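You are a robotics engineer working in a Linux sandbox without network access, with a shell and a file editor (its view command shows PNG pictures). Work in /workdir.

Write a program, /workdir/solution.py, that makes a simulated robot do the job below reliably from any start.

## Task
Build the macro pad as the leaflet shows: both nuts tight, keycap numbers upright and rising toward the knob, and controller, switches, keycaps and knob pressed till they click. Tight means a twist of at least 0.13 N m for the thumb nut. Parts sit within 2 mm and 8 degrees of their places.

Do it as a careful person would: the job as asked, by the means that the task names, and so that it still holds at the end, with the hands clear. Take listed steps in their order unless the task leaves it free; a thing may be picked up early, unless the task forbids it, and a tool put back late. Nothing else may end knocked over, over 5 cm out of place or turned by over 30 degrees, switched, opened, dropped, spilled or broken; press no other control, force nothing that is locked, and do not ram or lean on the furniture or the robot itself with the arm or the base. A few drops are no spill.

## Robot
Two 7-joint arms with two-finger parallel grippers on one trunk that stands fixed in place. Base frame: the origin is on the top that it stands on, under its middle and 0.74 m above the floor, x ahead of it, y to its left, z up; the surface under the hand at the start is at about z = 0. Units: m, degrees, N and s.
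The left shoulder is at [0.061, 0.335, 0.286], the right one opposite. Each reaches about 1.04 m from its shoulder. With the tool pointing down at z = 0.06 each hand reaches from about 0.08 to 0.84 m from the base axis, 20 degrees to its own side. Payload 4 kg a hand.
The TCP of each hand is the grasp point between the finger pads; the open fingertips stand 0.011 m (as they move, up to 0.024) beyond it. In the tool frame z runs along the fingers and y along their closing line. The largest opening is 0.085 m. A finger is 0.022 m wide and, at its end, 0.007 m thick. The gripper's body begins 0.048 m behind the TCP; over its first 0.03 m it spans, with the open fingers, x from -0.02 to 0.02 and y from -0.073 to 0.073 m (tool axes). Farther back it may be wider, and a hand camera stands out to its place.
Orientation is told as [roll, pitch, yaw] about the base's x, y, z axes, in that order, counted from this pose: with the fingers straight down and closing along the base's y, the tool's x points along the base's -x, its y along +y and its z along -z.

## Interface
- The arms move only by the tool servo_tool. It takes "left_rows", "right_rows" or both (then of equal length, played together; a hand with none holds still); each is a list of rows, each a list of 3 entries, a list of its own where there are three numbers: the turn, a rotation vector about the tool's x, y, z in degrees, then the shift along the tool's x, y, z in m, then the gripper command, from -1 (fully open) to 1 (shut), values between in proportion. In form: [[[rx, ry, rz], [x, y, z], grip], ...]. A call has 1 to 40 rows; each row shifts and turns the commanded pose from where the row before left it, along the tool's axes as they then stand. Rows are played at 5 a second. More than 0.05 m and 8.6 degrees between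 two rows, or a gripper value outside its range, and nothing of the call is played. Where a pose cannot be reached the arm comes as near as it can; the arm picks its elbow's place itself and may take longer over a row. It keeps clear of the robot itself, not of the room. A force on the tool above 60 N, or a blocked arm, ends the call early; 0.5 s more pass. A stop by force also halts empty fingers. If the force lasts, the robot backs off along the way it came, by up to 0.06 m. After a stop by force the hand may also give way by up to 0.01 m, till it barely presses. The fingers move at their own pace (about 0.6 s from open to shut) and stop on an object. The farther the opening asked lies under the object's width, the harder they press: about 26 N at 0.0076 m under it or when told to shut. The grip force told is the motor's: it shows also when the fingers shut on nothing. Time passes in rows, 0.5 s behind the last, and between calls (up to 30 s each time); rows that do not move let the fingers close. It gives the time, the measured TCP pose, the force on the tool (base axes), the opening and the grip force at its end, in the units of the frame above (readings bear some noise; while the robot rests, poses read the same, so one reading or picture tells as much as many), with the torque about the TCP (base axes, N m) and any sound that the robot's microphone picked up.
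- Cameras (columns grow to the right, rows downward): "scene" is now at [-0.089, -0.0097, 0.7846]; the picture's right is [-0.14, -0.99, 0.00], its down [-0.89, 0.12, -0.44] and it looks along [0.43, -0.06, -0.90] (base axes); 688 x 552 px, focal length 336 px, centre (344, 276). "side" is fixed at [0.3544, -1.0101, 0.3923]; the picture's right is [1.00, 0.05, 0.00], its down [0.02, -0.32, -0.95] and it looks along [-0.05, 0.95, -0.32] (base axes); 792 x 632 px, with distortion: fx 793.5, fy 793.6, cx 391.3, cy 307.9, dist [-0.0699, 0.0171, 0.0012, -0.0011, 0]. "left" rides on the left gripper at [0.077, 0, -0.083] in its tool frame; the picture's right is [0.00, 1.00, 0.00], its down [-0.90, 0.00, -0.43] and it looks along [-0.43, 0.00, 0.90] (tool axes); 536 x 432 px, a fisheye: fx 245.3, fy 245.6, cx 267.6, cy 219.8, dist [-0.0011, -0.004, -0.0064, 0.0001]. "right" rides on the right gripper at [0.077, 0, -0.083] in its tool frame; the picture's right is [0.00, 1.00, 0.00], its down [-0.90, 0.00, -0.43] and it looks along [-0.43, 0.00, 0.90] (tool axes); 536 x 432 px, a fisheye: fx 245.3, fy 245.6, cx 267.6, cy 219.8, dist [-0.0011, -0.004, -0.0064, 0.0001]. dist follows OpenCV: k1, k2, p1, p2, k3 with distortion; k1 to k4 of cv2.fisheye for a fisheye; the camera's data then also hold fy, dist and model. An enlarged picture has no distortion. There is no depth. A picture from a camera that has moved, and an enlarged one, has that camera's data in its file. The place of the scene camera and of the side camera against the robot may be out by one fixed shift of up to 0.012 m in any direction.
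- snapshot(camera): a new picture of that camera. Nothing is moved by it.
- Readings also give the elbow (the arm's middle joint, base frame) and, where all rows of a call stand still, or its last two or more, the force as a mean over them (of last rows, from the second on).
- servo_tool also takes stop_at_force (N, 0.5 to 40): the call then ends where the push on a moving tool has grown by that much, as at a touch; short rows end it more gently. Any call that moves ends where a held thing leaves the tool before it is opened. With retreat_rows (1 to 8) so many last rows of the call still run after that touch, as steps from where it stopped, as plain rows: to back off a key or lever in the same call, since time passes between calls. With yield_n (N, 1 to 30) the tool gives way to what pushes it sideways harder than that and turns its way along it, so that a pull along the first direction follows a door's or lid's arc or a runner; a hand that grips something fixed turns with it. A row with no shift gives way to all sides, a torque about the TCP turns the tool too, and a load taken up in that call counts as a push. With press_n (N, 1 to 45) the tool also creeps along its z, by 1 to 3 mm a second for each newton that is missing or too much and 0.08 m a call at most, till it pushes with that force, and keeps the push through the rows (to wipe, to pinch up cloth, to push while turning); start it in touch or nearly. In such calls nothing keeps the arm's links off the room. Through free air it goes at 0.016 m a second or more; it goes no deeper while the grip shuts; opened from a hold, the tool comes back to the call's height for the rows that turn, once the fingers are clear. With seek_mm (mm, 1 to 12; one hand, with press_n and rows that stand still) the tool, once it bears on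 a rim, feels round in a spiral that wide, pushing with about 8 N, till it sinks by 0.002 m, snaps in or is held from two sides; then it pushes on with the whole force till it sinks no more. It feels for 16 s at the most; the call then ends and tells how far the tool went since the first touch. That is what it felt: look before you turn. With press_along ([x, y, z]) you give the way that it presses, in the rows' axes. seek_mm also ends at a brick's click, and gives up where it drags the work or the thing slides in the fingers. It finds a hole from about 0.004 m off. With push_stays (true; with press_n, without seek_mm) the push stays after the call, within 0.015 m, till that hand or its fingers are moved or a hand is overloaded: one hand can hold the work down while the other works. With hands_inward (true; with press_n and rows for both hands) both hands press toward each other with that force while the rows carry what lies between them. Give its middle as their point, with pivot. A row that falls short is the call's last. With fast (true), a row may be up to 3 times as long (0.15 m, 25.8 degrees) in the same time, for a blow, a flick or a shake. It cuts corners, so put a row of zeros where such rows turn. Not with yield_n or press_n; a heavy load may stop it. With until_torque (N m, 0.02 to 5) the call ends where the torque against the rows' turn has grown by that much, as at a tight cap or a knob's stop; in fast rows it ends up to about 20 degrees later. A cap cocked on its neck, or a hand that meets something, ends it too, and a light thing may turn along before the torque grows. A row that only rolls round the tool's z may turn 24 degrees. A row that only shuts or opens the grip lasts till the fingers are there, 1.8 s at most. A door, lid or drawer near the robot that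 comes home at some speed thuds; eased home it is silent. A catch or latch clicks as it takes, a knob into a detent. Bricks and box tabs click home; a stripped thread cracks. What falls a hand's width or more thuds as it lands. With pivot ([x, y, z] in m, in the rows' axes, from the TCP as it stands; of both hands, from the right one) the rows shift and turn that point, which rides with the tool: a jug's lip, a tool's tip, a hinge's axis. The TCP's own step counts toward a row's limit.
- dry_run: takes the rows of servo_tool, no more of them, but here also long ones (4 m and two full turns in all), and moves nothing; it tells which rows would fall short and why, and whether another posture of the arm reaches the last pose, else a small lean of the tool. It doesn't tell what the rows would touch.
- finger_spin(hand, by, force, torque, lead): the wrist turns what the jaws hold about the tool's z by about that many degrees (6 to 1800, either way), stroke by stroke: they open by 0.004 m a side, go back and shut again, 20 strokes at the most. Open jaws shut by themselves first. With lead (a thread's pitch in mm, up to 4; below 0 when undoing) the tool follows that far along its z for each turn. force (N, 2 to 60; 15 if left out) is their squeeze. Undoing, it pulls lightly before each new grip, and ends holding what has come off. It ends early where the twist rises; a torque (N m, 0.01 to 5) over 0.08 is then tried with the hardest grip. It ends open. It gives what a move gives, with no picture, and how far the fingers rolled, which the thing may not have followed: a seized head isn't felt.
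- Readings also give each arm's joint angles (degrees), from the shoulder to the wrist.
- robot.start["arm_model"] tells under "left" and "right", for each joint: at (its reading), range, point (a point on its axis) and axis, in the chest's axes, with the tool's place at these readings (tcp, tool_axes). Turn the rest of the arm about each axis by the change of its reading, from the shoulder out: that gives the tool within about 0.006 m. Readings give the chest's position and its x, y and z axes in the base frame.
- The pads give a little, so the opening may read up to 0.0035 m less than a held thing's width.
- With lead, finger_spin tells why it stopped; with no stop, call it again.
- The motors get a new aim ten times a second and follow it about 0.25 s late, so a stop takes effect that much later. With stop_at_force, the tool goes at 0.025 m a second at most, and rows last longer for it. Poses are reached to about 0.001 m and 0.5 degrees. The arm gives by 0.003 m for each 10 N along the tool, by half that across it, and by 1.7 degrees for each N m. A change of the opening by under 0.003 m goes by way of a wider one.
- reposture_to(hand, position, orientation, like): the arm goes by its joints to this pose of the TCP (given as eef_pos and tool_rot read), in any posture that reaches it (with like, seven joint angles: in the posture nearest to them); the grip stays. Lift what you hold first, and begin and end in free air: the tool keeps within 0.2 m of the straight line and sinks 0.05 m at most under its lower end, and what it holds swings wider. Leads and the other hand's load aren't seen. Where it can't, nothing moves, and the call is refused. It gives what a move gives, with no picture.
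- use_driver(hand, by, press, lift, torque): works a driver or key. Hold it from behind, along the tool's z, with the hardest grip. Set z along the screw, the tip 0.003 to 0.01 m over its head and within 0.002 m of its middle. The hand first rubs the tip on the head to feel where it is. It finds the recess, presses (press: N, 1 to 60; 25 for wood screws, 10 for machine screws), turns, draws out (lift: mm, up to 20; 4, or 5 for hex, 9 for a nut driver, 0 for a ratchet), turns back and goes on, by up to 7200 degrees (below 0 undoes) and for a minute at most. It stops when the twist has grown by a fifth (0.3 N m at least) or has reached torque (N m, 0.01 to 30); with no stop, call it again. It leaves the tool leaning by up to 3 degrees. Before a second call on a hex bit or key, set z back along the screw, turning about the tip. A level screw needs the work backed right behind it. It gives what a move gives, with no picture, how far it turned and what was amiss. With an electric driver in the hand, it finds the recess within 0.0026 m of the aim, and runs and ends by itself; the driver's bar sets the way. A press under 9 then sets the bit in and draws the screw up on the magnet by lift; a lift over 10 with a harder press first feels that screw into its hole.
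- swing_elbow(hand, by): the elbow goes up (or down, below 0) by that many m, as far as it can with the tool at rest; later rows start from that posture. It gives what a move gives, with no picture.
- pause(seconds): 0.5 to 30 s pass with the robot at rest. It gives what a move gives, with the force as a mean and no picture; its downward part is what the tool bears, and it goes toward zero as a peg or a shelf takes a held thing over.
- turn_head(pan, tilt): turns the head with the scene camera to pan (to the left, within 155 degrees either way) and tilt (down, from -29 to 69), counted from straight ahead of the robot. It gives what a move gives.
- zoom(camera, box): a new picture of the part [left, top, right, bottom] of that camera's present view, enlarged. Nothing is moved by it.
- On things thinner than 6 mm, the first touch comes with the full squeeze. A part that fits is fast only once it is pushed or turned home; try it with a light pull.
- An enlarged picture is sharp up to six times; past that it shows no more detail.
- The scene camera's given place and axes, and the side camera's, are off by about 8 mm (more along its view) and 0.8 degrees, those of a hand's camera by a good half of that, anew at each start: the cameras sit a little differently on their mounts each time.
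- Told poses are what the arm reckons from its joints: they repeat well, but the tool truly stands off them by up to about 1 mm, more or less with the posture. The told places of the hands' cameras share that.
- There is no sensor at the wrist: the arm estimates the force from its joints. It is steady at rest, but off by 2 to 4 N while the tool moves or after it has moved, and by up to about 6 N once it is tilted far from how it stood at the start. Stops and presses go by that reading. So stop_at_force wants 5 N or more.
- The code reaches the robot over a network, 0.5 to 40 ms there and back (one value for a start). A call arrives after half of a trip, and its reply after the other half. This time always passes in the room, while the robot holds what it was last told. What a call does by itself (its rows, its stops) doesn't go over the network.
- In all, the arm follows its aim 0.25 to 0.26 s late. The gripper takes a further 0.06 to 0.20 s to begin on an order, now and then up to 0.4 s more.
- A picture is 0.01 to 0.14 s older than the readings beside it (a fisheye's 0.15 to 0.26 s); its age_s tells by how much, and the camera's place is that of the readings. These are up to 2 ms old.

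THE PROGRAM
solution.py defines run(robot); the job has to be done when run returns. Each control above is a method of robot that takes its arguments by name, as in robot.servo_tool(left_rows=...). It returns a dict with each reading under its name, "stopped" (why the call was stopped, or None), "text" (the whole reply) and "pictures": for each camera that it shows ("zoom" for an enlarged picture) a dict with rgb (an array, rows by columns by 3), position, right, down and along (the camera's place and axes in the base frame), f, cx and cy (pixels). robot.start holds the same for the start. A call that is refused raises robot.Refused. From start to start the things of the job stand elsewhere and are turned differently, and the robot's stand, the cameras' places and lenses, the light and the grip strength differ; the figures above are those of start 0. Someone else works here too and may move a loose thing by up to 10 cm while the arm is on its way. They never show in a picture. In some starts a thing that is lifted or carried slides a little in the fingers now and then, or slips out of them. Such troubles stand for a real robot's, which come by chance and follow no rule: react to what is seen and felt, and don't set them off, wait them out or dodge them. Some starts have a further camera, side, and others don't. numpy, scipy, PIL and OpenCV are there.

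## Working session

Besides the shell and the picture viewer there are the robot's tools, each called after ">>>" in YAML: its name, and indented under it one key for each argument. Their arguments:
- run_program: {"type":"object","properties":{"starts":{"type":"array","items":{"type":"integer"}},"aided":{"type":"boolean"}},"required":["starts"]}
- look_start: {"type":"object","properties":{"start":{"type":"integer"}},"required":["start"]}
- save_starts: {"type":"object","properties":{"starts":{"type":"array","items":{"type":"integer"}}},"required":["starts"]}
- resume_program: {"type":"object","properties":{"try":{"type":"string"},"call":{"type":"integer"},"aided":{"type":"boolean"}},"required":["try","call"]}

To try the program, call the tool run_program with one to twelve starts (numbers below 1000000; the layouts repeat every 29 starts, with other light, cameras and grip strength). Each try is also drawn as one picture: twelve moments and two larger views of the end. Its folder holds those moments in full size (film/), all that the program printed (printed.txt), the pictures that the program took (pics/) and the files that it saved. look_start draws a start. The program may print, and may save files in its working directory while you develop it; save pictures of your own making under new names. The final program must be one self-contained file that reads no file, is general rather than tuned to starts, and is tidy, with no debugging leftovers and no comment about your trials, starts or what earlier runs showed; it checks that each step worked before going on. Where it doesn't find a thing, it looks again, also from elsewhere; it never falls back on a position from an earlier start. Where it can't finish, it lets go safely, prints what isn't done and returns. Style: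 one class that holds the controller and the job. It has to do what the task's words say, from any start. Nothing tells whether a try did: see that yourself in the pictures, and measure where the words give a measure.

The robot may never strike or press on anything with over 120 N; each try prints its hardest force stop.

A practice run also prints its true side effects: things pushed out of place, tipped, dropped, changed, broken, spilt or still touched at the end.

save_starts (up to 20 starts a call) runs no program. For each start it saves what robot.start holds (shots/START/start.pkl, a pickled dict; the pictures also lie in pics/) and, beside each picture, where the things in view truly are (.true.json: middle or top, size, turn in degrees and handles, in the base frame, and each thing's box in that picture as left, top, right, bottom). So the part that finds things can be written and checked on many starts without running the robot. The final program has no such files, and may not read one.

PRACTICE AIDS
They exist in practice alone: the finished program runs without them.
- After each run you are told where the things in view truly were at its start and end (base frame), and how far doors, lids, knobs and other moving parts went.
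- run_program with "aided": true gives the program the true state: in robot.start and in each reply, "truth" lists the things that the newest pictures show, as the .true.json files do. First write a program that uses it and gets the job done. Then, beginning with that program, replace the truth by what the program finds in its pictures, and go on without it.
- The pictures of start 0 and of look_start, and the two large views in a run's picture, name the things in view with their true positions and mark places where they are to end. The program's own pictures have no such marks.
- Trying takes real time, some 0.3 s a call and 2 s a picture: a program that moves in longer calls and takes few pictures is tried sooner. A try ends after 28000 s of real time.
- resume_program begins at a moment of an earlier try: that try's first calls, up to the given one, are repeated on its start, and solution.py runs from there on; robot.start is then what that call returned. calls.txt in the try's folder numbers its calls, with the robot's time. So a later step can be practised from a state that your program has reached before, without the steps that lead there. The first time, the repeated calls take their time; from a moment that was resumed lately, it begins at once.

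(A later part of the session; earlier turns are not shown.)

View /workdir/runs/032_start45/film.png

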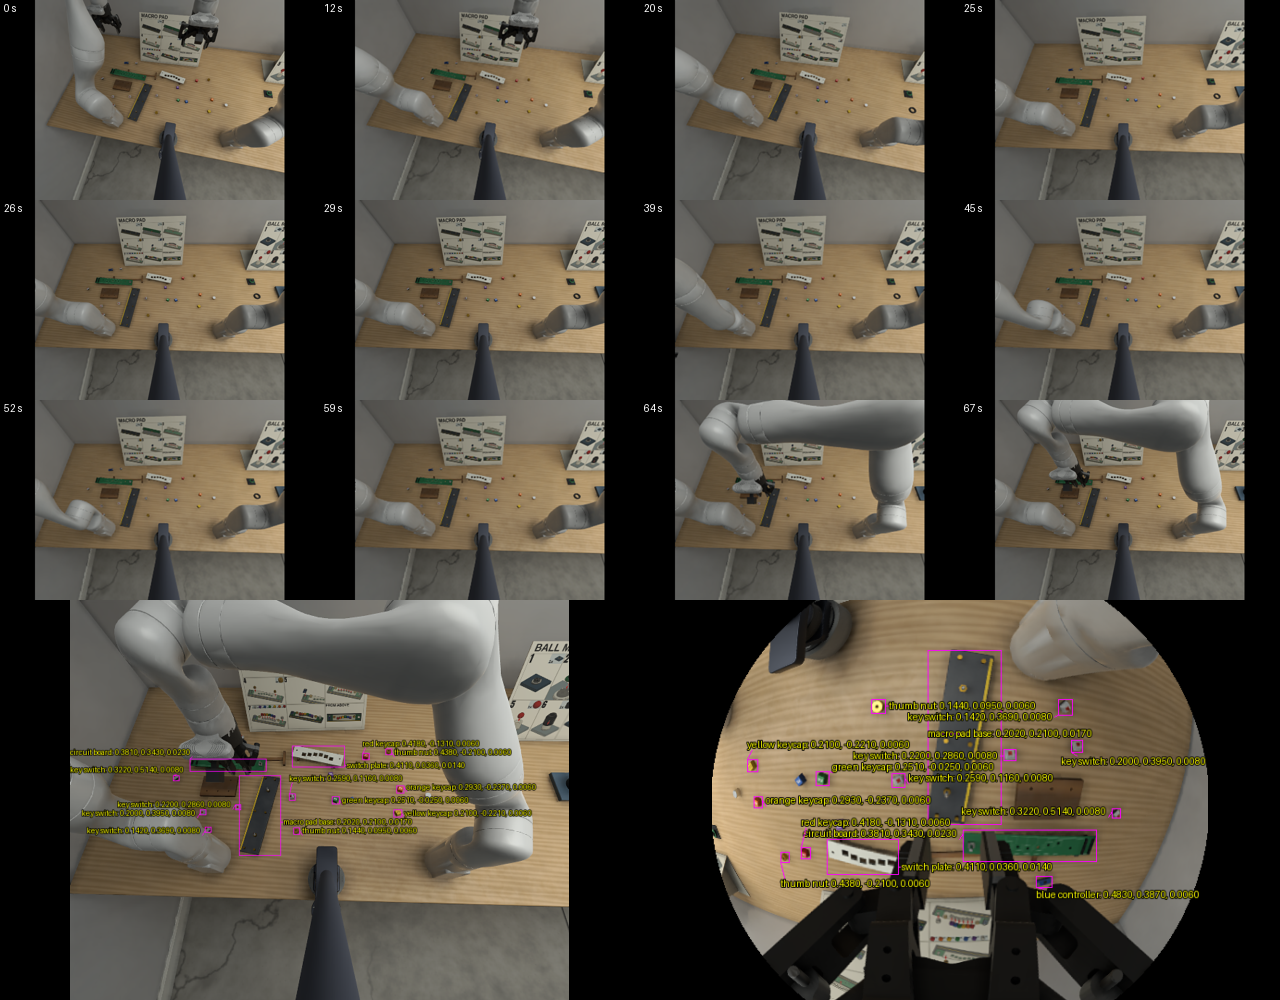

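```bash
cd /workdir; ls; wc -l src/*; ls runs | tail -30
```

```text
__pycache__
build.py
dev
devlib.py
dump.py
lg.sh
mont.py
pics
runs
shots
solution.py
src
start0
summ.py
    88 src/p0_head.py
    86 src/p1_shapes.py
   168 src/p2_parts.py
   131 src/p3a_vision.py
   178 src/p3b_find.py
   191 src/p4_arm.py
   241 src/p6a_robot.py
   166 src/p6b_look.py
   262 src/p6c_carry.py
   341 src/p6d_job.py
  1852 total
028_start3
028_start5
028_start6
028_start8
029_start10
029_start11
029_start12
029_start13
029_start14
029_start15
029_start17
029_start18
029_start4
029_start7
029_start8
029_start9
030_start18
031_start4
032_start29
032_start32
032_start33
032_start34
032_start35
032_start39
032_start40
032_start42
032_start45
032_start46
032_start47
032_start48
```

```bash
cd /workdir; cat src/p0_head.py src/p3b_find.py
```

```text
"""Builds the macro pad: board, plate, nuts, controller, switches, keycaps and knob, in that order.

Every part is found by its colour, measured by fitting an edge model to hand camera pictures,
measured again in the fingers, and led to its seat by what the same camera sees of the seat.
Lengths are in m, but the shapes of the parts are written in mm.
"""
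import functools
import itertools
from types import SimpleNamespace as Record

import cv2
import numpy as np
from scipy.sparse.csgraph import dijkstra
from scipy.spatial.transform import Rotation

MM = 0.001
UP = np.array([0.0, 0.0, 1.0])
TABLE_LOW, TABLE_HIGH = (-0.12, -0.85), (0.9, 0.85)  # the stretch of the base frame's x and y that is searched


# ---------------------------------------------------------------- poses (4 x 4 matrices)

def shift(x=0.0, y=0.0, z=0.0):
    pose = np.eye(4)
    pose[:3, 3] = x, y, z
    return pose


def turn(axis, degrees):
    i, j = {"x": (1, 2), "y": (2, 0), "z": (0, 1)}[axis]
    c, s = np.cos(np.radians(degrees)), np.sin(np.radians(degrees))
    pose = np.eye(4)
    pose[i, i], pose[i, j], pose[j, i], pose[j, j] = c, -s, s, c
    return pose


def frame(axes, origin):
    pose = np.eye(4)
    pose[:3, :3], pose[:3, 3] = axes, origin
    return pose


def inverse(pose):
    return frame(pose[:3, :3].T, -pose[:3, :3].T @ pose[:3, 3])


def apply(pose, points):
    return np.asarray(points) @ pose[:3, :3].T + pose[:3, 3]


def moved(pose, step):
    """The pose shifted by step[:3] and turned about its own origin by the rotation vector step[3:]."""
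    return frame(Rotation.from_rotvec(step[3:]).as_matrix() @ pose[:3, :3], pose[:3, 3] + step[:3])


def difference(pose, other):
    """The step that takes `other` to `pose`."""
    return np.r_[pose[:3, 3] - other[:3, 3], Rotation.from_matrix(pose[:3, :3] @ other[:3, :3].T).as_rotvec()]


def raised(pose, height):
    return shift(z=height) @ pose


def distance(pose, other):
    return float(np.linalg.norm(pose[:3, 3] - other[:3, 3]))


def angle(pose, other):
    return float(np.degrees(np.arccos(np.clip((np.sum(pose[:3, :3] * other[:3, :3]) - 1) / 2, -1, 1))))


def tilt(pose):
    return float(np.degrees(np.arccos(np.clip(pose[2, 2], -1, 1))))


def heading(pose):
    return float(np.degrees(np.arctan2(pose[1, 0], pose[0, 0])))


def levelled(pose):
    """The pose laid flat on the table."""
    return shift(*pose[:2, 3]) @ turn("z", heading(pose))


def unit(vectors):
    return vectors / np.maximum(np.linalg.norm(vectors, axis=-1, keepdims=True), 1e-12)



# ---------------------------------------------------------------- finding parts by colour
# A tint is log(red / green), log(green / blue) and a little of log(green), less that of the table's wood.

TINTS = {"wood": (0, 0, 0), "brown": (0.11, 0.12, -0.08), "grey": (-0.16, -0.27, 0.04), "dark": (-0.19, -0.3, -0.14),
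         "red": (0.66, -0.08, -0.12), "orange": (0.4, 0.4, -0.06), "yellow": (0.05, 0.74, -0.02),
         "green": (-0.76, 0.13, -0.04), "blue": (-0.42, -0.68, -0.08), "purple": (0.15, -0.7, -0.09)}
LEVELS = (0, 0.01, 0.022)  # the heights at which a small part may lie: on the table, on a tray, on the pad


def add_tints(view):
    logs = np.log(view.tone + 5)
    tint = np.dstack([logs[..., 0] - logs[..., 1], logs[..., 1] - logs[..., 2], 0.18 * logs[..., 1]])
    few = np.ascontiguousarray(tint[::4, ::4])
    woody = (np.abs(few[..., :2] - (0.2, 0.35)) < (0.17, 0.24)).all(2)
    wood = np.zeros_like(few) + (np.median(few[woody], 0) if woody.any() else np.float32([0.15, 0.28, 0.8]))
    for limit, blur in ((0.14, 20), (0.1, 12), (0.07, 8)):
        near = (np.linalg.norm((few - wood)[..., :2], axis=2) < limit).astype(np.float32)
        total = cv2.GaussianBlur(few * near[..., None], (0, 0), blur) + 0.01 * wood
        wood = total / (cv2.GaussianBlur(near, (0, 0), blur)[..., None] + 0.01)
    view.tint = tint - cv2.resize(wood, tuple(view.size))
    view.sharpness = cv2.dilate(np.hypot(*np.gradient(logs[..., 1])), np.ones((5, 5), np.uint8))
    return view


def unlike(tint, colour):
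    """From 0 where the tint is that of the colour to 1 where it is quite another."""
    wanted = np.float32(TINTS[colour])
    return np.minimum(np.linalg.norm(tint - wanted, axis=-1) / (0.22 + 0.5 * np.linalg.norm(wanted[:2])), 1)


def gain(tint, colour):
    """How much better the colour explains the tint than the bare table does."""
    return np.minimum(unlike(tint, "wood"), unlike(tint, "brown")) - unlike(tint, colour)


def ground_plan(view, level, cell):
    """The view's tints as from straight above, on a grid of places, and which of these the view shows."""
    seen = on_level(view, np.array([(0, 0), (0, 1), (1, 0), (1, 1)]) * view.size, level)
    low, high = (np.clip(bound, TABLE_LOW, TABLE_HIGH) for bound in (seen.min(0)[:2], seen.max(0)[:2]))
    x, y = np.meshgrid(*(np.arange(a, b + 2 * cell, cell) for a, b in zip(low, high)), indexing="ij")
    places = np.dstack([x, y, np.full_like(x, level)])
    pixels = project(view, places)
    return Record(places=places, tint=sample(view.tint, pixels), shown=((pixels > 0) & (pixels < view.size - 1)).all(2))


def spots(part, view):
    """Places with a patch of the part's colours and size, each with a score and a heading, the best first."""
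    cell = 3 * MM if part.long else 1.5 * MM
    plan = ground_plan(view, 0.01, cell)
    gains = np.max([gain(plan.tint, colour) for colour in part.colours], axis=0) * plan.shown
    gains = np.maximum(gains, 0).astype(np.float32)
    half = np.abs(part.model.corners[:, :2]).max(0) if part.long else np.full(2, np.sqrt(part.area) / 2 * MM)
    steps = np.arange(-int(1.1 * half[0] / cell) - 8, int(1.1 * half[0] / cell) + 9) * cell
    grid = np.stack(np.meshgrid(steps, steps, indexing="ij"), -1)
    headings, scores = range(0, 180, 3) if part.long else [0], []
    for by in headings:
        beyond = (np.abs(grid @ turn("z", by)[:2, :2]) - half).max(2)
        inner, border = beyond < -1 * MM, (beyond > 3.5 * MM) & (beyond < 10 * MM)
        kernel = inner / inner.sum() - border / border.sum()
        scores.append(cv2.filter2D(gains, -1, kernel.astype(np.float32), borderType=cv2.BORDER_CONSTANT))
    best, which = np.max(scores, 0), np.argmax(scores, 0)
    best *= cv2.erode(np.uint8(plan.shown), np.ones((19, 19), np.uint8), borderValue=0)
    peaks = (best == cv2.dilate(best, np.ones((15, 15), np.uint8))) & (best > 0.13)
    found = [Record(place=plan.places[i, j], score=float(best[i, j]), heading=headings[which[i, j]])
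             for i, j in zip(*np.nonzero(peaks))]
    return sorted(found, key=lambda spot: -spot.score)


def window(view, point, half, count):
    """A square part of the view round a point, `half` m to each side, with its gain for each colour."""
    scale = count / 2 / (half * view.f / apply(inverse(view.pose), point)[2])
    corner = project(view, point) - count / 2 / scale
    tint = cv2.warpAffine(view.tint, np.c_[scale * np.eye(2), -scale * corner], (count, count))
    return Record(pose=view.pose, f=view.f * scale, centre=(view.centre - corner) * scale, count=count,
                  gains=[gain(tint, colour) for colour in TINTS])


def paint(model, pose, view, shape):
    """The number of the colour that the model would show at each pixel; -1 where it has none."""
    canvas = np.full(shape, -1, np.int32)
    eye = apply(inverse(pose), view.pose[:3, 3])
    for piece in sorted((p for p in model.pieces if p.colour), key=lambda p: -abs(p.corners[:, 2].mean() - eye[2])):
        outline = cv2.convexHull(np.int32(8 * project(view, apply(pose, piece.corners))))
        cv2.fillConvexPoly(canvas, outline, list(TINTS).index(piece.colour), cv2.LINE_8, 3)
    return canvas


def colour_fit(part, pose, patch, margin):
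    """The pose, slid by up to `margin` pixels to where the part's colours fit the window best, and how well."""
    inner = Record(pose=patch.pose, f=patch.f, centre=patch.centre - margin)
    canvas = paint(part.model, pose, inner, (patch.count - 2 * margin,) * 2)
    scores = np.zeros((2 * margin + 1,) * 2, np.float32)
    for number in np.unique(canvas[canvas >= 0]):
        scores += cv2.matchTemplate(patch.gains[number], np.float32(canvas == number), cv2.TM_CCORR)
    _, total, _, at = cv2.minMaxLoc(scores)
    middle = apply(pose, part.middle)
    slid = on_level(patch, project(patch, middle) + at - margin, middle[2])
    return Record(pose=shift(*(slid - middle)) @ pose, total=total, share=total / max(np.sum(canvas >= 0), 1))


def recognise(part, spot, wide, close):
    """The part's pose at the spot, from a wide and a close view, and how well the edges bear it out."""
    room = (0.025 if part.long else 0.012)
    patch = window(wide, spot.place, part.radius + room, 200 if part.long else 80)
    margin = int(patch.count / 2 * 0.7 * room / (part.radius + room))
    guesses = []
    for resting in part.restings:
        level = abs(resting[2, 2]) > 0.99
        for by in (0, 180) if part.long else np.arange(0, part.likeness if level else 360, 15):
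            pose = raised(turn("z", spot.heading + by) @ resting, 0.008 * part.long)
            middle = apply(pose, part.middle)
            place = on_level(wide, project(wide, spot.place), middle[2])
            guesses.append(colour_fit(part, shift(*(place - middle)) @ pose, patch, margin))
    guesses.sort(key=lambda guess: -guess.total)
    results = []
    for guess, level in itertools.product(guesses[:8], (0, 0.015) if part.long else LEVELS):
        sight = close.pose[:3, 3] - guess.pose[:3, 3]
        pose = shift(*sight * level / sight[2]) @ guess.pose
        if part.long:
            starts = [pose @ shift(x * MM) @ turn("x", by) for x in range(-12, 13, 4) for by in (0, -15, 15)]
            starts.append(fit(part.model, pose, [close], (20, 20, 10, 10, 10, 10), (14, 8, 5)))
            pose = search(part.model, starts, [close], (10, 10, 8, 8, 8, 8), 2, most=8)
        else:
            pose = fit(part.model, pose, [close], (5, 5, 2, 4, 4, 15), (14, 8, 5, 3, 2, 1.3))
        colours, lowest = colour_fit(part, pose, patch, 1), apply(pose, part.model.corners)[:, 2].min()
        afloat = 0 if part.long else min(20 * abs(lowest), 0.08) + 40 * max(-lowest - 3 * MM, 0)
        results.append(Record(pose=pose, colours=colours.share, patch=patch, support=support(part.model, pose, [close]),
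                              score=colours.total / max(guesses[0].total, 1) - afloat))
    strongest = max(1, *(result.support for result in results))
    best = max(results, key=lambda result: result.score + 0.6 * result.support / strongest)
    best.edges = match(part.model, best.pose, [close])
    sight, lowest = close.pose[:3, 3] - best.pose[:3, 3], apply(best.pose, part.model.corners)[:, 2].min()
    best.pose = shift(*sight * max(-lowest, 0) / sight[2]) @ best.pose
    return best


def read_legend(pose, view):
    """The keycap's pose turned so that its x runs along the writing, and by how much that way wins."""
    steps = np.arange(-5.9, 6, 0.2)
    x, y = np.meshgrid(steps, steps)
    top = np.dstack([x, y, np.full_like(x, 11.7)]) * MM
    letter = (x > -4.35) & (y > -2.43) & (y < 3.24) & ((x < -3.1) | (x < -0.15) & ((y > 2.25) | (abs(y - 0.08) < 0.46)))
    letter = cv2.GaussianBlur(np.float32(letter), (0, 0), 1)[12:50, 4:31]
    scores = []
    for by in range(0, 360, 90):
        face = sample(view.tone, project(view, apply(pose @ turn("z", by), top)))
        ink = np.linalg.norm(face - np.median(face, axis=(0, 1)), axis=2).astype(np.float32)
        scores.append(cv2.matchTemplate(ink[8:54, :35], letter, cv2.TM_CCOEFF_NORMED).max())
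    return pose @ turn("z", 90 * np.argmax(scores)), float(np.diff(np.sort(scores))[-1])


def measure_room(view):
    """Walls, the leaflet and other tall things, as solids, from a view of the whole table."""
    plan = ground_plan(view, 0, 4 * MM)
    x, y = plan.places[..., 0], plan.places[..., 1]
    wood = cv2.morphologyEx(np.uint8((unlike(plan.tint, "wood") < 0.55) & plan.shown), cv2.MORPH_OPEN, np.ones((3, 3)))
    lefts, backs = np.where(wood, y, 0).max(1), np.where(wood, x, 0).max(0)
    left, back = np.percentile(lefts[lefts > 0], 60), np.percentile(backs[backs > 0], 70)
    tall = (wood == 0) & (x > 0.42) & (x < back - 0.02) & (y < left - 0.02) & plan.shown
    tall = cv2.morphologyEx(np.uint8(tall), cv2.MORPH_OPEN, np.ones((22, 22)), borderValue=0)
    count, numbers = cv2.connectedComponents(tall)
    lean = turn("z", -90) @ turn("x", 60)
    sheet = edge_model(placed([solid(None, oblong(213, 152, at=(0, 152)), -2, 0, edges="t")], lean), 4)
    solids = [block(-1, 2, left, left + 1, 2), block(back - 0.02, back + 1, -2, 2, 2)]
    for number in range(1, count):
        patch = numbers == number
        front = patch & (x < x[patch].min() + 0.07)
        starts = [shift(x[patch].min() + ahead, (y[front].min() + y[front].max()) / 2) for ahead in (0, 0.025, 0.05)]
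        poses = [fit(sheet, start, [view], (30, 30, 12, 0.5, 0.5, 10), (12, 8, 5, 3, 2, 1.3)) for start in starts]
        pose, half = max(poses, key=lambda pose: match(sheet, pose, [view])), 213
        if match(sheet, pose, [view]) > 0.6:
            pose = levelled(frame(pose[:3, :3], on_level(view, project(view, pose[:3, 3]), 0)))
        else:
            pose, half = shift(x[patch].min(), (y[patch].min() + y[patch].max()) / 2), np.ptp(y[patch]) / 2 / MM
        solids += placed([solid(None, oblong(90, half, at=(90, 0)), 0, 263, oblong(14, half, at=(166, 0)))], pose)
    return solids
```

```bash
cd /workdir; cat src/p6a_robot.py src/p6b_look.py
```

```text
class MacroPadBuilder:
    """Controls the robot and does the job."""

    def __init__(self, robot):
        self.robot, self.reading, self.kit = robot, robot.start, make_kit()
        self.aim = {hand: self.tool(hand) for hand in HANDS}
        self.opening = dict.fromkeys(HANDS, FULL_OPENING)
        self.lenses = {hand: robot.start["pictures"][hand] for hand in HANDS}
        self.mount = {hand: np.eye(4) for hand in HANDS}
        self.held, self.trail = dict.fromkeys(HANDS), {hand: [] for hand in HANDS}
        self.at_rest, self.clicked = True, False
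        self.furniture = [block(-1, 2, 0.4, 2, 2), block(0.68, 2, -2, 2, 2), block(0.45, 2, -2, 2, 0.2)]
        self.scene_error = np.eye(4)
        self.room = self.pad = self.assembly = self.lost_at = None
        self.fitted, self.surveys, self.visited, self.failed_grasps, self.pops = [], [], [], [], []
        self.update_room()

    # ------------------------------------------------------------ readings and plain moves

    def call(self, control, **arguments):
        reply = getattr(self.robot, control)(**arguments)
        reply = dev.drop(self, control, arguments, reply)  #dev
        dev.called(self, control, arguments, reply)  #dev
        if "left_eef_pos" in reply:
            self.reading = reply
        for hand in HANDS:
            if self.held[hand] and ("left the tool" in (reply["stopped"] or "") or self.width(hand) < MM):
                self.held[hand], self.lost_at = None, self.tool(hand)[:3, 3]
        sounds = "".join(line for line in reply["text"].splitlines() if line.startswith("heard:"))
        self.clicked = (self.clicked or "snap" in sounds or "click" in sounds) and "pop" not in sounds
        if "pop" in sounds:
            self.pops.append(min((self.tool(hand)[:3, 3] for hand in HANDS), key=lambda place: place[2]))
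        return reply

    def tool(self, hand):
        axes = Rotation.from_euler("xyz", self.reading[f"{hand}_tool_rot"], degrees=True).as_matrix()
        return frame(axes, self.reading[f"{hand}_eef_pos"]) @ POINTING_DOWN

    def joints(self, hand):
        return np.array(self.reading[f"{hand}_joint angles"])

    def width(self, hand):
        return self.reading[f"{hand}_width"]

    def glide(self, hand, goal, speed=0.12, **options):
        """Moves the tool along a straight line; tells why it stopped early, if it did."""
        start, grip = self.aim[hand], 1 - 2 * self.opening[hand] / FULL_OPENING
        step = difference(goal, start)
        count = int(np.clip(np.ceil(max(np.linalg.norm(step[:3]) * 5 / speed, angle(goal, start) / 7)), 1, 40))
        rows = []
        for i in range(count):
            back = moved(start, step * i / count)[:3, :3].T / count
            rows.append([np.degrees(back @ step[3:]).tolist(), (back @ step[:3]).tolist(), float(grip)])
        stopped = self.call("servo_tool", **{f"{hand}_rows": rows}, **options)["stopped"]
        self.aim[hand], self.at_rest = self.tool(hand) if stopped else goal, False
        return stopped

    def nudge(self, hand, goal):
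        """Moves the tool until its readings, which friction keeps a little off the aim, agree with the goal."""
        self.glide(hand, goal, 0.05)
        for _ in range(3):
            error = difference(goal, self.tool(hand))
            if np.linalg.norm(error[:2]) < 0.45 * MM and abs(error[2]) < MM and np.linalg.norm(error[3:]) < 0.007:
                break
            self.glide(hand, moved(goal, 0.7 * error))
            self.aim[hand] = goal

    def roll(self, hand, degrees, advance=0.0):
        """Turns the tool about its own axis, clockwise as it looks, and moves it that far along the axis."""
        count, grip = int(abs(degrees) / 17) + 1, 1 - 2 * self.opening[hand] / FULL_OPENING
        rows = [[[0, 0, float(degrees / count)], [0, 0, float(advance / count)], float(grip)]] * count
        stopped = self.call("servo_tool", **{f"{hand}_rows": rows})["stopped"]
        self.aim[hand] = self.tool(hand) if stopped else self.aim[hand] @ turn("z", degrees) @ shift(z=advance)
        self.at_rest = False
        return stopped

    def set_opening(self, hand, opening):
        self.opening[hand] = min(opening, FULL_OPENING)
        self.glide(hand, self.aim[hand])

    def swing(self, hand, joints, goal=None):
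        """Moves the arm by its joints to a posture, by halves where the robot refuses; tells whether it got there."""
        goal, start = skeleton(hand, joints)[2] if goal is None else goal, self.joints(hand)
        turned = Rotation.from_matrix((goal @ POINTING_DOWN)[:3, :3]).as_euler("xyz", degrees=True)
        try:
            stopped = self.call("reposture_to", hand=hand, position=goal[:3, 3].tolist(), orientation=turned.tolist(),
                                like=joints.tolist())["stopped"]
        except self.robot.Refused:
            dev.note("refused", np.round(start), np.round(joints))  #dev
            return (np.abs(joints - start).max() > 16 and self.swing(hand, (start + joints) / 2)
                    and self.swing(hand, joints, goal))
        self.aim[hand], self.at_rest = self.tool(hand) if stopped else goal, False
        self.trail[hand].append(start)
        return not stopped

    # ------------------------------------------------------------ keeping clear of things

    def update_room(self):
        self.room = edge_model(robot_solids() + placed(self.furniture, self.scene_error), 1000)

    def clearance(self, hand, joints, tool, opening, load=None):
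        """The least gap between the arm, with what it holds, and the room or the other, parked arm."""
        balls = hand_balls(opening)
        behind = balls[:, 2] < -0.04
        balls[:, :3] = apply(tool, balls[:, :3])
        body = balls[behind]
        least = np.min(body[:, 2] - body[:, 3]) - 0.012
        if self.pad is not None:
            least = min(least, np.min(gaps(PAD_BULK, apply(inverse(self.pad), body[:, :3])) - body[:, 3]))
        balls = np.vstack([balls, arm_balls(hand, joints)[3:]])
        if load is not None:
            corners = apply(tool @ load.pose, load.part.model.corners[:8])
            balls = np.vstack([balls, np.c_[corners, np.zeros(8)]])
        other = PARKED_BALLS[other_hand(hand)]
        apart = np.linalg.norm(balls[:, None, :3] - other[:, :3], axis=2) - other[:, 3]
        return min(least, np.min(np.minimum(gaps(self.room, balls[:, :3]), apart.min(1)) - balls[:, 3]))

    def unseen(self, tool, point):
        """Whether the robot's body or the room stands between the hand's camera and a point."""
        return gaps(self.room, np.linspace(apply(tool, CAMERA[:3, 3]), point, 12)[:9]).min() < 0.014

    def column(self, hand, bottom, opening, rise, load=None):
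        """A way down to a tool pose: from travelling height along the tool, and the last `rise` straight down."""
        near = raised(bottom, rise)
        top = near @ shift(z=max(TRAVEL_HEIGHT - near[2, 3], 0) / near[2, 2])
        best, blind = None, 2.0 * (rise > 0 and self.unseen(near, apply(bottom, (0, 0, 0.02))))
        for swivel in (0, 15, -15, 30, -30, 50):
            poses = (bottom, near, top) if rise else (top,)
            ways = [posture(hand, pose, swivel) for pose in poses]
            if any(way is None for way in ways) or np.ptp(ways, axis=0).max() > 40:
                continue
            gap = min(self.clearance(hand, way, pose, opening, load) for way, pose in zip(ways, poses))
            strain = np.max(np.maximum(JOINT_LOW + 10 - ways, ways - (JOINT_HIGH - 10)), initial=0) / 10
            strain = 0.4 * strain + 0.02 * max(22 - abs(ways[0][5]), 0)
            cost = blind + strain + 0.006 * abs(swivel) + 40 * max(0.02 - gap, 0)
            if gap > 0.002 and (best is None or cost < best.cost):
                best = Record(hand=hand, bottom=bottom, near=near, top=top, joints=ways[-1], cost=cost, gap=gap)
            if best is not None and best.cost < blind + 0.1:
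                break
        return best

    def room_for(self, hand, joints):
        """The arm's clearance in a posture, and the height of its fingertips or of what they hold."""
        tool, load = skeleton(hand, joints)[2], self.held[hand]
        ends = [(0, 0, 0.024)] if load is None else apply(load.pose, load.part.model.corners[:8])
        return np.array([self.clearance(hand, joints, tool, self.width(hand), load), apply(tool, ends)[:, 2].min()])

    def path_is_clear(self, hand, start, end, growth):
        """Whether the straight way between two postures is roomy; near its ends it may be as tight as these."""
        steps, gain = int(np.abs(end - start).max() / 5) + 3, growth * np.abs(end - start)[:4].max()
        first, last = self.room_for(hand, start) - 0.003, self.room_for(hand, end) - 0.003
        for share in sorted(np.linspace(0, 1, steps)[1:-1], key=lambda share: abs(share - 0.5)):
            needed = np.min([(0.015, 0.053), first + gain * share, last + gain * (1 - share)], 0)
            if (self.room_for(hand, start + (end - start) * share) < needed).any():
                return False
        return True

    def free_postures(self, hand, start, end, attempt):
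        """Postures well clear of everything: some near the way between two others, some with the arm drawn in.

        What the hand holds is carried low, unless no way was found like that.
        """
        chance = np.random.default_rng(attempt)
        for i in range(120):
            via = start + (end - start) * np.clip(chance.uniform(-0.2, 1.2), 0, 1)
            via += chance.normal(0, [15, 12, 6, 15, 8, 12, 30]) * (0.3 + i / 100) + [0, -8, 0, 0, 0, 4, 0]
            if i % 2:
                via[1:5] = chance.uniform(-10, 45), via[2] * chance.uniform(), chance.uniform(55, 125), via[4] / 2
                via[5] = chance.normal(175, 12) - via[1] - via[3]
            for _ in range(3 if self.holds(hand) and not attempt else 0):
                drop = np.clip(self.room_for(hand, via)[1] - 0.066, -0.06, 0.06)
                via = follow(hand, via, np.r_[-drop * UP, 0, 0, 0])
            via = np.clip(via, JOINT_LOW, JOINT_HIGH)
            if (self.room_for(hand, via) > (0.022, 0.06)).all():
                yield via

    def route(self, hand, end, attempt):
        """The postures at which to stop on a short way to another; None if no way is found."""
        start, growth = self.joints(hand), 0.00015 * (2 - attempt)
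        if self.path_is_clear(hand, start, end, growth):
            return []
        postures = np.array([start, end, *self.free_postures(hand, start, end, attempt), *self.trail[hand][-12:]])
        steps = np.abs(postures[:, None] - postures)
        lengths, clear = steps.max(2) + 0.2 * steps.sum(2) + 25, set()
        lengths += 1500 * self.holds(hand) * np.array([max(skeleton(hand, via)[2][2, 3] - 0.11, 0) for via in postures])
        lengths[0, 1] = np.inf
        for _ in range(500):
            before, path = dijkstra(lengths, indices=0, return_predecessors=True)[1], [1]
            if before[1] < 0:
                break
            while path[0]:
                path.insert(0, before[path[0]])
            for leg in zip(path, path[1:]):
                if leg not in clear and not self.path_is_clear(hand, *postures[list(leg)], growth):
                    lengths[leg] = np.inf
                    break
                clear.add(leg)
            else:
                return postures[path[1:-1]]
        return None

    def travel(self, hand, goal, joints):
        """Takes the arm through free air to a posture, by a detour where the direct way is not clear."""
        if np.abs(joints - self.joints(hand)).max() < 8 and distance(goal, self.aim[hand]) < 0.06:
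            return self.glide(hand, goal) is None
        for attempt in range(3):
            route = self.route(hand, joints, attempt)
            dev.note("via", *np.round(route)) if route is not None and len(route) else None  #dev
            if route is not None and all(self.swing(hand, via) for via in route) and self.swing(hand, joints, goal):
                return True
        dev.note("no path", np.round(self.joints(hand)), np.round(joints))  #dev
        return False

    def is_parked(self, hand):
        return np.abs(self.joints(hand) - PARKED)[:6].max() < 12

    def park(self, hand):
        for _ in range(3):
            if self.is_parked(hand) or self.travel(hand, skeleton(hand, PARKED)[2], PARKED):
                return
            self.glide(hand, self.aim[hand] @ shift(z=-0.05))
        raise RuntimeError(f"the {hand} arm finds no way to its parking place")

    def enter(self, column):
        """Goes to the top of a column, with the other arm out of the way."""
        self.park(other_hand(column.hand))
        return self.travel(column.hand, column.top, column.joints)

    def leave(self, hand, rise=0.025):
        """Goes straight up, and on along the tool to travelling height."""
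        near = raised(self.aim[hand], rise)
        top = near @ shift(z=max(TRAVEL_HEIGHT - near[2, 3], 0) / near[2, 2])
        if tilt(near) < 175:
            self.glide(hand, near, 0.08)
        self.glide(hand, top)

    def effort(self, column):
        """What it costs to get to a column and work there."""
        return column.cost + 0.002 * np.abs(column.joints - self.joints(column.hand)).max()

    # ------------------------------------------------------------ looking

    def look(self, hand, point, zoom):
        """An enlarged picture from the hand's camera, centred on a point."""
        if not self.at_rest:
            self.call("pause", seconds=0.5)
            self.at_rest = True
        tool, lens = self.tool(hand), self.lenses[hand]
        x, y, z = apply(inverse(tool @ CAMERA @ self.mount[hand]), point)
        size = np.array(lens["rgb"].shape[1::-1])
        half = size / 2 / zoom
        middle = (lens["cx"], lens["cy"]) + lens["f"] * np.arctan2(np.hypot(x, y), z) * unit(np.array([x, y]))
        middle = np.clip(middle, half, size - half)
        box = np.round(np.r_[middle - half, middle + half]).astype(int).tolist()
        picture = self.call("zoom", camera=hand, box=box)["pictures"]["zoom"]
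        view = make_view(picture, camera_pose(picture) @ self.mount[hand])
        view.covers = [(fingers_shape(self.width(hand)), tool)]
        return view

    def calibrate(self, hand):
        """Finds where the hand's camera truly sits, from how it sees the finger pads."""
        self.set_opening(hand, 0.028)
        for _ in range(3):
            self.mount[hand] = np.eye(4)
            view = self.look(hand, apply(self.tool(hand), [0, 0, 0.004]), 3.2)
            view.covers, view.pose = [], inverse(self.tool(hand)) @ view.pose
            pads = pads_shape(self.width(hand))
            offsets = itertools.product(np.arange(-9, 9.1, 1), np.arange(-9, 9.1, 1), (-8, 0, 8))
            starts = [shift(*CAMERA[:3, :3] @ offset * MM) for offset in offsets]
            starts.sort(key=lambda start: -match(pads, start, [view], 5, 120))
            poses = [fit(pads, start, [view], (4, 4, 4, 0.4, 0.4, 0.4), (6, 4, 2, 1.3)) for start in starts[:25]]
            pose = max(poses, key=lambda pose: match(pads, pose, [view]))
            dev.show(f"pads_{hand}", view, [(pads, pose)], match(pads, pose, [view]), difference(pose, np.eye(4))[:3] / MM)  #dev
            if match(pads, pose, [view]) > 0.6:
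                self.mount[hand] = inverse(view.pose) @ inverse(pose) @ view.pose
                return
            self.glide(hand, self.aim[hand] @ turn("z", -20))
        raise RuntimeError(f"the {hand} camera does not make out the fingers")

    def survey(self):
        """Looks over the table with the head's camera; the first time, it also measures the room."""
        for hand in HANDS:
            self.park(hand)
        self.call("turn_head", pan=0, tilt=66)
        self.call("pause", seconds=0.5)
        whole = add_tints(make_view(self.call("snapshot", camera="scene")["pictures"]["scene"]))
        if not self.surveys:
            self.furniture = measure_room(whole)
            self.update_room()
        self.surveys = [whole]
        for x, y in itertools.product((0.14, 0.46), (-0.42, 0, 0.42)):
            corners = project(whole, [(x + a * 0.18, y + b * 0.24, 0) for a in (-1, 1) for b in (-1, 1)])
            box = np.clip(np.r_[corners.min(0), corners.max(0)], 0, np.tile(whole.size, 2)).round().astype(int)
            picture = self.call("zoom", camera="scene", box=box.tolist())["pictures"]["zoom"]
            self.surveys.append(add_tints(make_view(picture)))
        for view in self.surveys:
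            view.pose = self.scene_error @ view.pose

    def credit(self, part, place, view):
        """From 1 down to 0, how far to believe a sighting: not where the robot, the room or the pad may be the cause."""
        ray = np.linspace(place, view.pose[:3, 3], 60)
        if place[0] < -0.08 or any(gaps(model, apply(inverse(pose), ray)).min() < 0.005 for model, pose in view.covers):
            return 0.0
        credit = np.interp(gaps(self.room, ray[:40]).min(), (-0.02, -0.015, 0.004), (0, 0.6, 1))
        if self.pad is not None and not part.long and gaps(PAD_BULK, apply(inverse(self.pad), ray[:3])).min() < 0.008:
            credit *= 0.5
        return credit

    def sightings(self, part, views, least):
        """Spots in the views where the part may lie, the likeliest first."""
        known = [apply(self.pad @ seat, other.middle) for other, seat in self.fitted if not (other.long or part.long)]
        known += [place for name, place in self.visited if name == part.name]
        found, result = [(spot, view) for view in views for spot in spots(part, view) if spot.score > least], []
        for spot, view in found:
            spot.score *= self.credit(part, spot.place, view)
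        for spot, _ in sorted(found, key=lambda pair: -pair[0].score):
            apart = 0.03 if part.long else 0.013
            if spot.score > 0 and all(np.linalg.norm((spot.place - place)[:2]) > apart for place in known):
                known.append(spot.place)
                result.append(spot)
        return result

    def hover(self, place, height, hands):
        """Brings a camera over a place, at about that height, and tells whose it is."""
        options = []
        for hand, yaw, lean, off in itertools.product(hands, range(0, 360, 30), (0, 20, -20), (10, 35)):
            tool = upright_tool((0, 0, 0), yaw, lean)
            sight = apply(tool @ turn("y", -off), UP)
            tool = shift(*(place - sight * height - apply(tool, CAMERA[:3, 3]))) @ tool
            column = self.column(hand, tool, self.width(hand), 0, self.held[hand])
            if column is not None:
                cost = self.effort(column) + 0.01 * (abs(lean) + abs(off - lean - 10)) + 1.5 * hands.index(hand)
                options.append((cost + 3 * self.unseen(tool, place), column))
        for _, column in sorted(options, key=lambda option: option[0])[:3]:
            if self.enter(column):
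                return column.hand
        return None

    def hands_for(self, *places):
        """Both hands, first the one that reaches the places more easily."""
        def trouble(hand):
            spans = [np.linalg.norm((place - shoulder(hand))[:2]) for place in places]
            return sum(max(0.27 - span, 0) + 2 * max(span - 0.68, 0) + 0.02 * span for span in spans) \
                + 0.01 * self.is_parked(hand)
        return sorted(HANDS, key=trouble)

    def inspect(self, part, place, hands):
        """Looks for the part at a place, and round it; gives its pose and the wide view, or None."""
        hand = self.hover(place, 0.33 if part.long else 0.2, hands)
        if hand is None:
            return None
        wide = add_tints(self.look(hand, place, 2))
        options = self.sightings(part, [wide], 0.29)
        options.sort(key=lambda spot: 4 * np.linalg.norm(spot.place - place) - spot.score)
        for spot in options[:3]:
            if np.linalg.norm(spot.place - place) > 0.14:
                continue
            close = wide if part.long else self.look(hand, spot.place, 6)
            found = recognise(part, spot, wide, close)
            dev.show(part.name, close, [(part.model, found.pose)], found.edges, found.colours, spot.score, dev.pp(found.pose))  #dev
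            rivals = [colour_fit(cap, found.pose, found.patch, 1).share for cap in self.kit.caps if part.legend]
            dev.note("rivals", rivals) if rivals else None  #dev
            if found.edges > part.clear and found.colours >= max([0.25, *rivals]):
                found.view, found.hand, found.read = wide, hand, False
                if part.legend and tilt(found.pose) < 45:
                    found.pose, lead = read_legend(found.pose, close)
                    dev.note("legend", lead, dev.pp(found.pose))  #dev
                    found.read = lead > 0.1
                return found
            self.visited.append((part.name, spot.place))
        return None

    def find(self, part, near=None, seat=None):
        """Finds the part: near where it last was, where the pictures show its colour, then from place to place."""
        def try_at(place):
            found = self.inspect(part, place, self.hands_for(place, place if seat is None else seat[:3, 3]))
            self.visited += [] if found else [(part.name, place)]
            return found

        def try_sightings(views, least, most):
            for _ in range(most):
                options = self.sightings(part, views, least)
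                if not options:
                    return None
                found = try_at(options[0].place)
                if found:
                    return found
            return None

        outdated = len(self.visited)
        found = near is not None and try_at(np.r_[near[:2], 0.01])
        found = found or try_sightings(self.surveys[:1] if part.long else self.surveys[1:], 0.35, 3)
        if not found:
            self.survey()
            self.visited = self.visited[outdated:] if near is None else []
            found = try_sightings(self.surveys[:1] if part.long else self.surveys[1:], 0.35, 3)
        for x, y in () if found else SEARCH_PLACES:
            place = np.array([x, y, 0.01])
            hand = self.hover(place, 0.34, self.hands_for(place))
            found = hand and try_sightings([add_tints(self.look(hand, place, 2))], 0.28, 2)
            if found:
                break
        if not found:
            raise RuntimeError(f"the {part.name} is nowhere to be seen")
        return found
```

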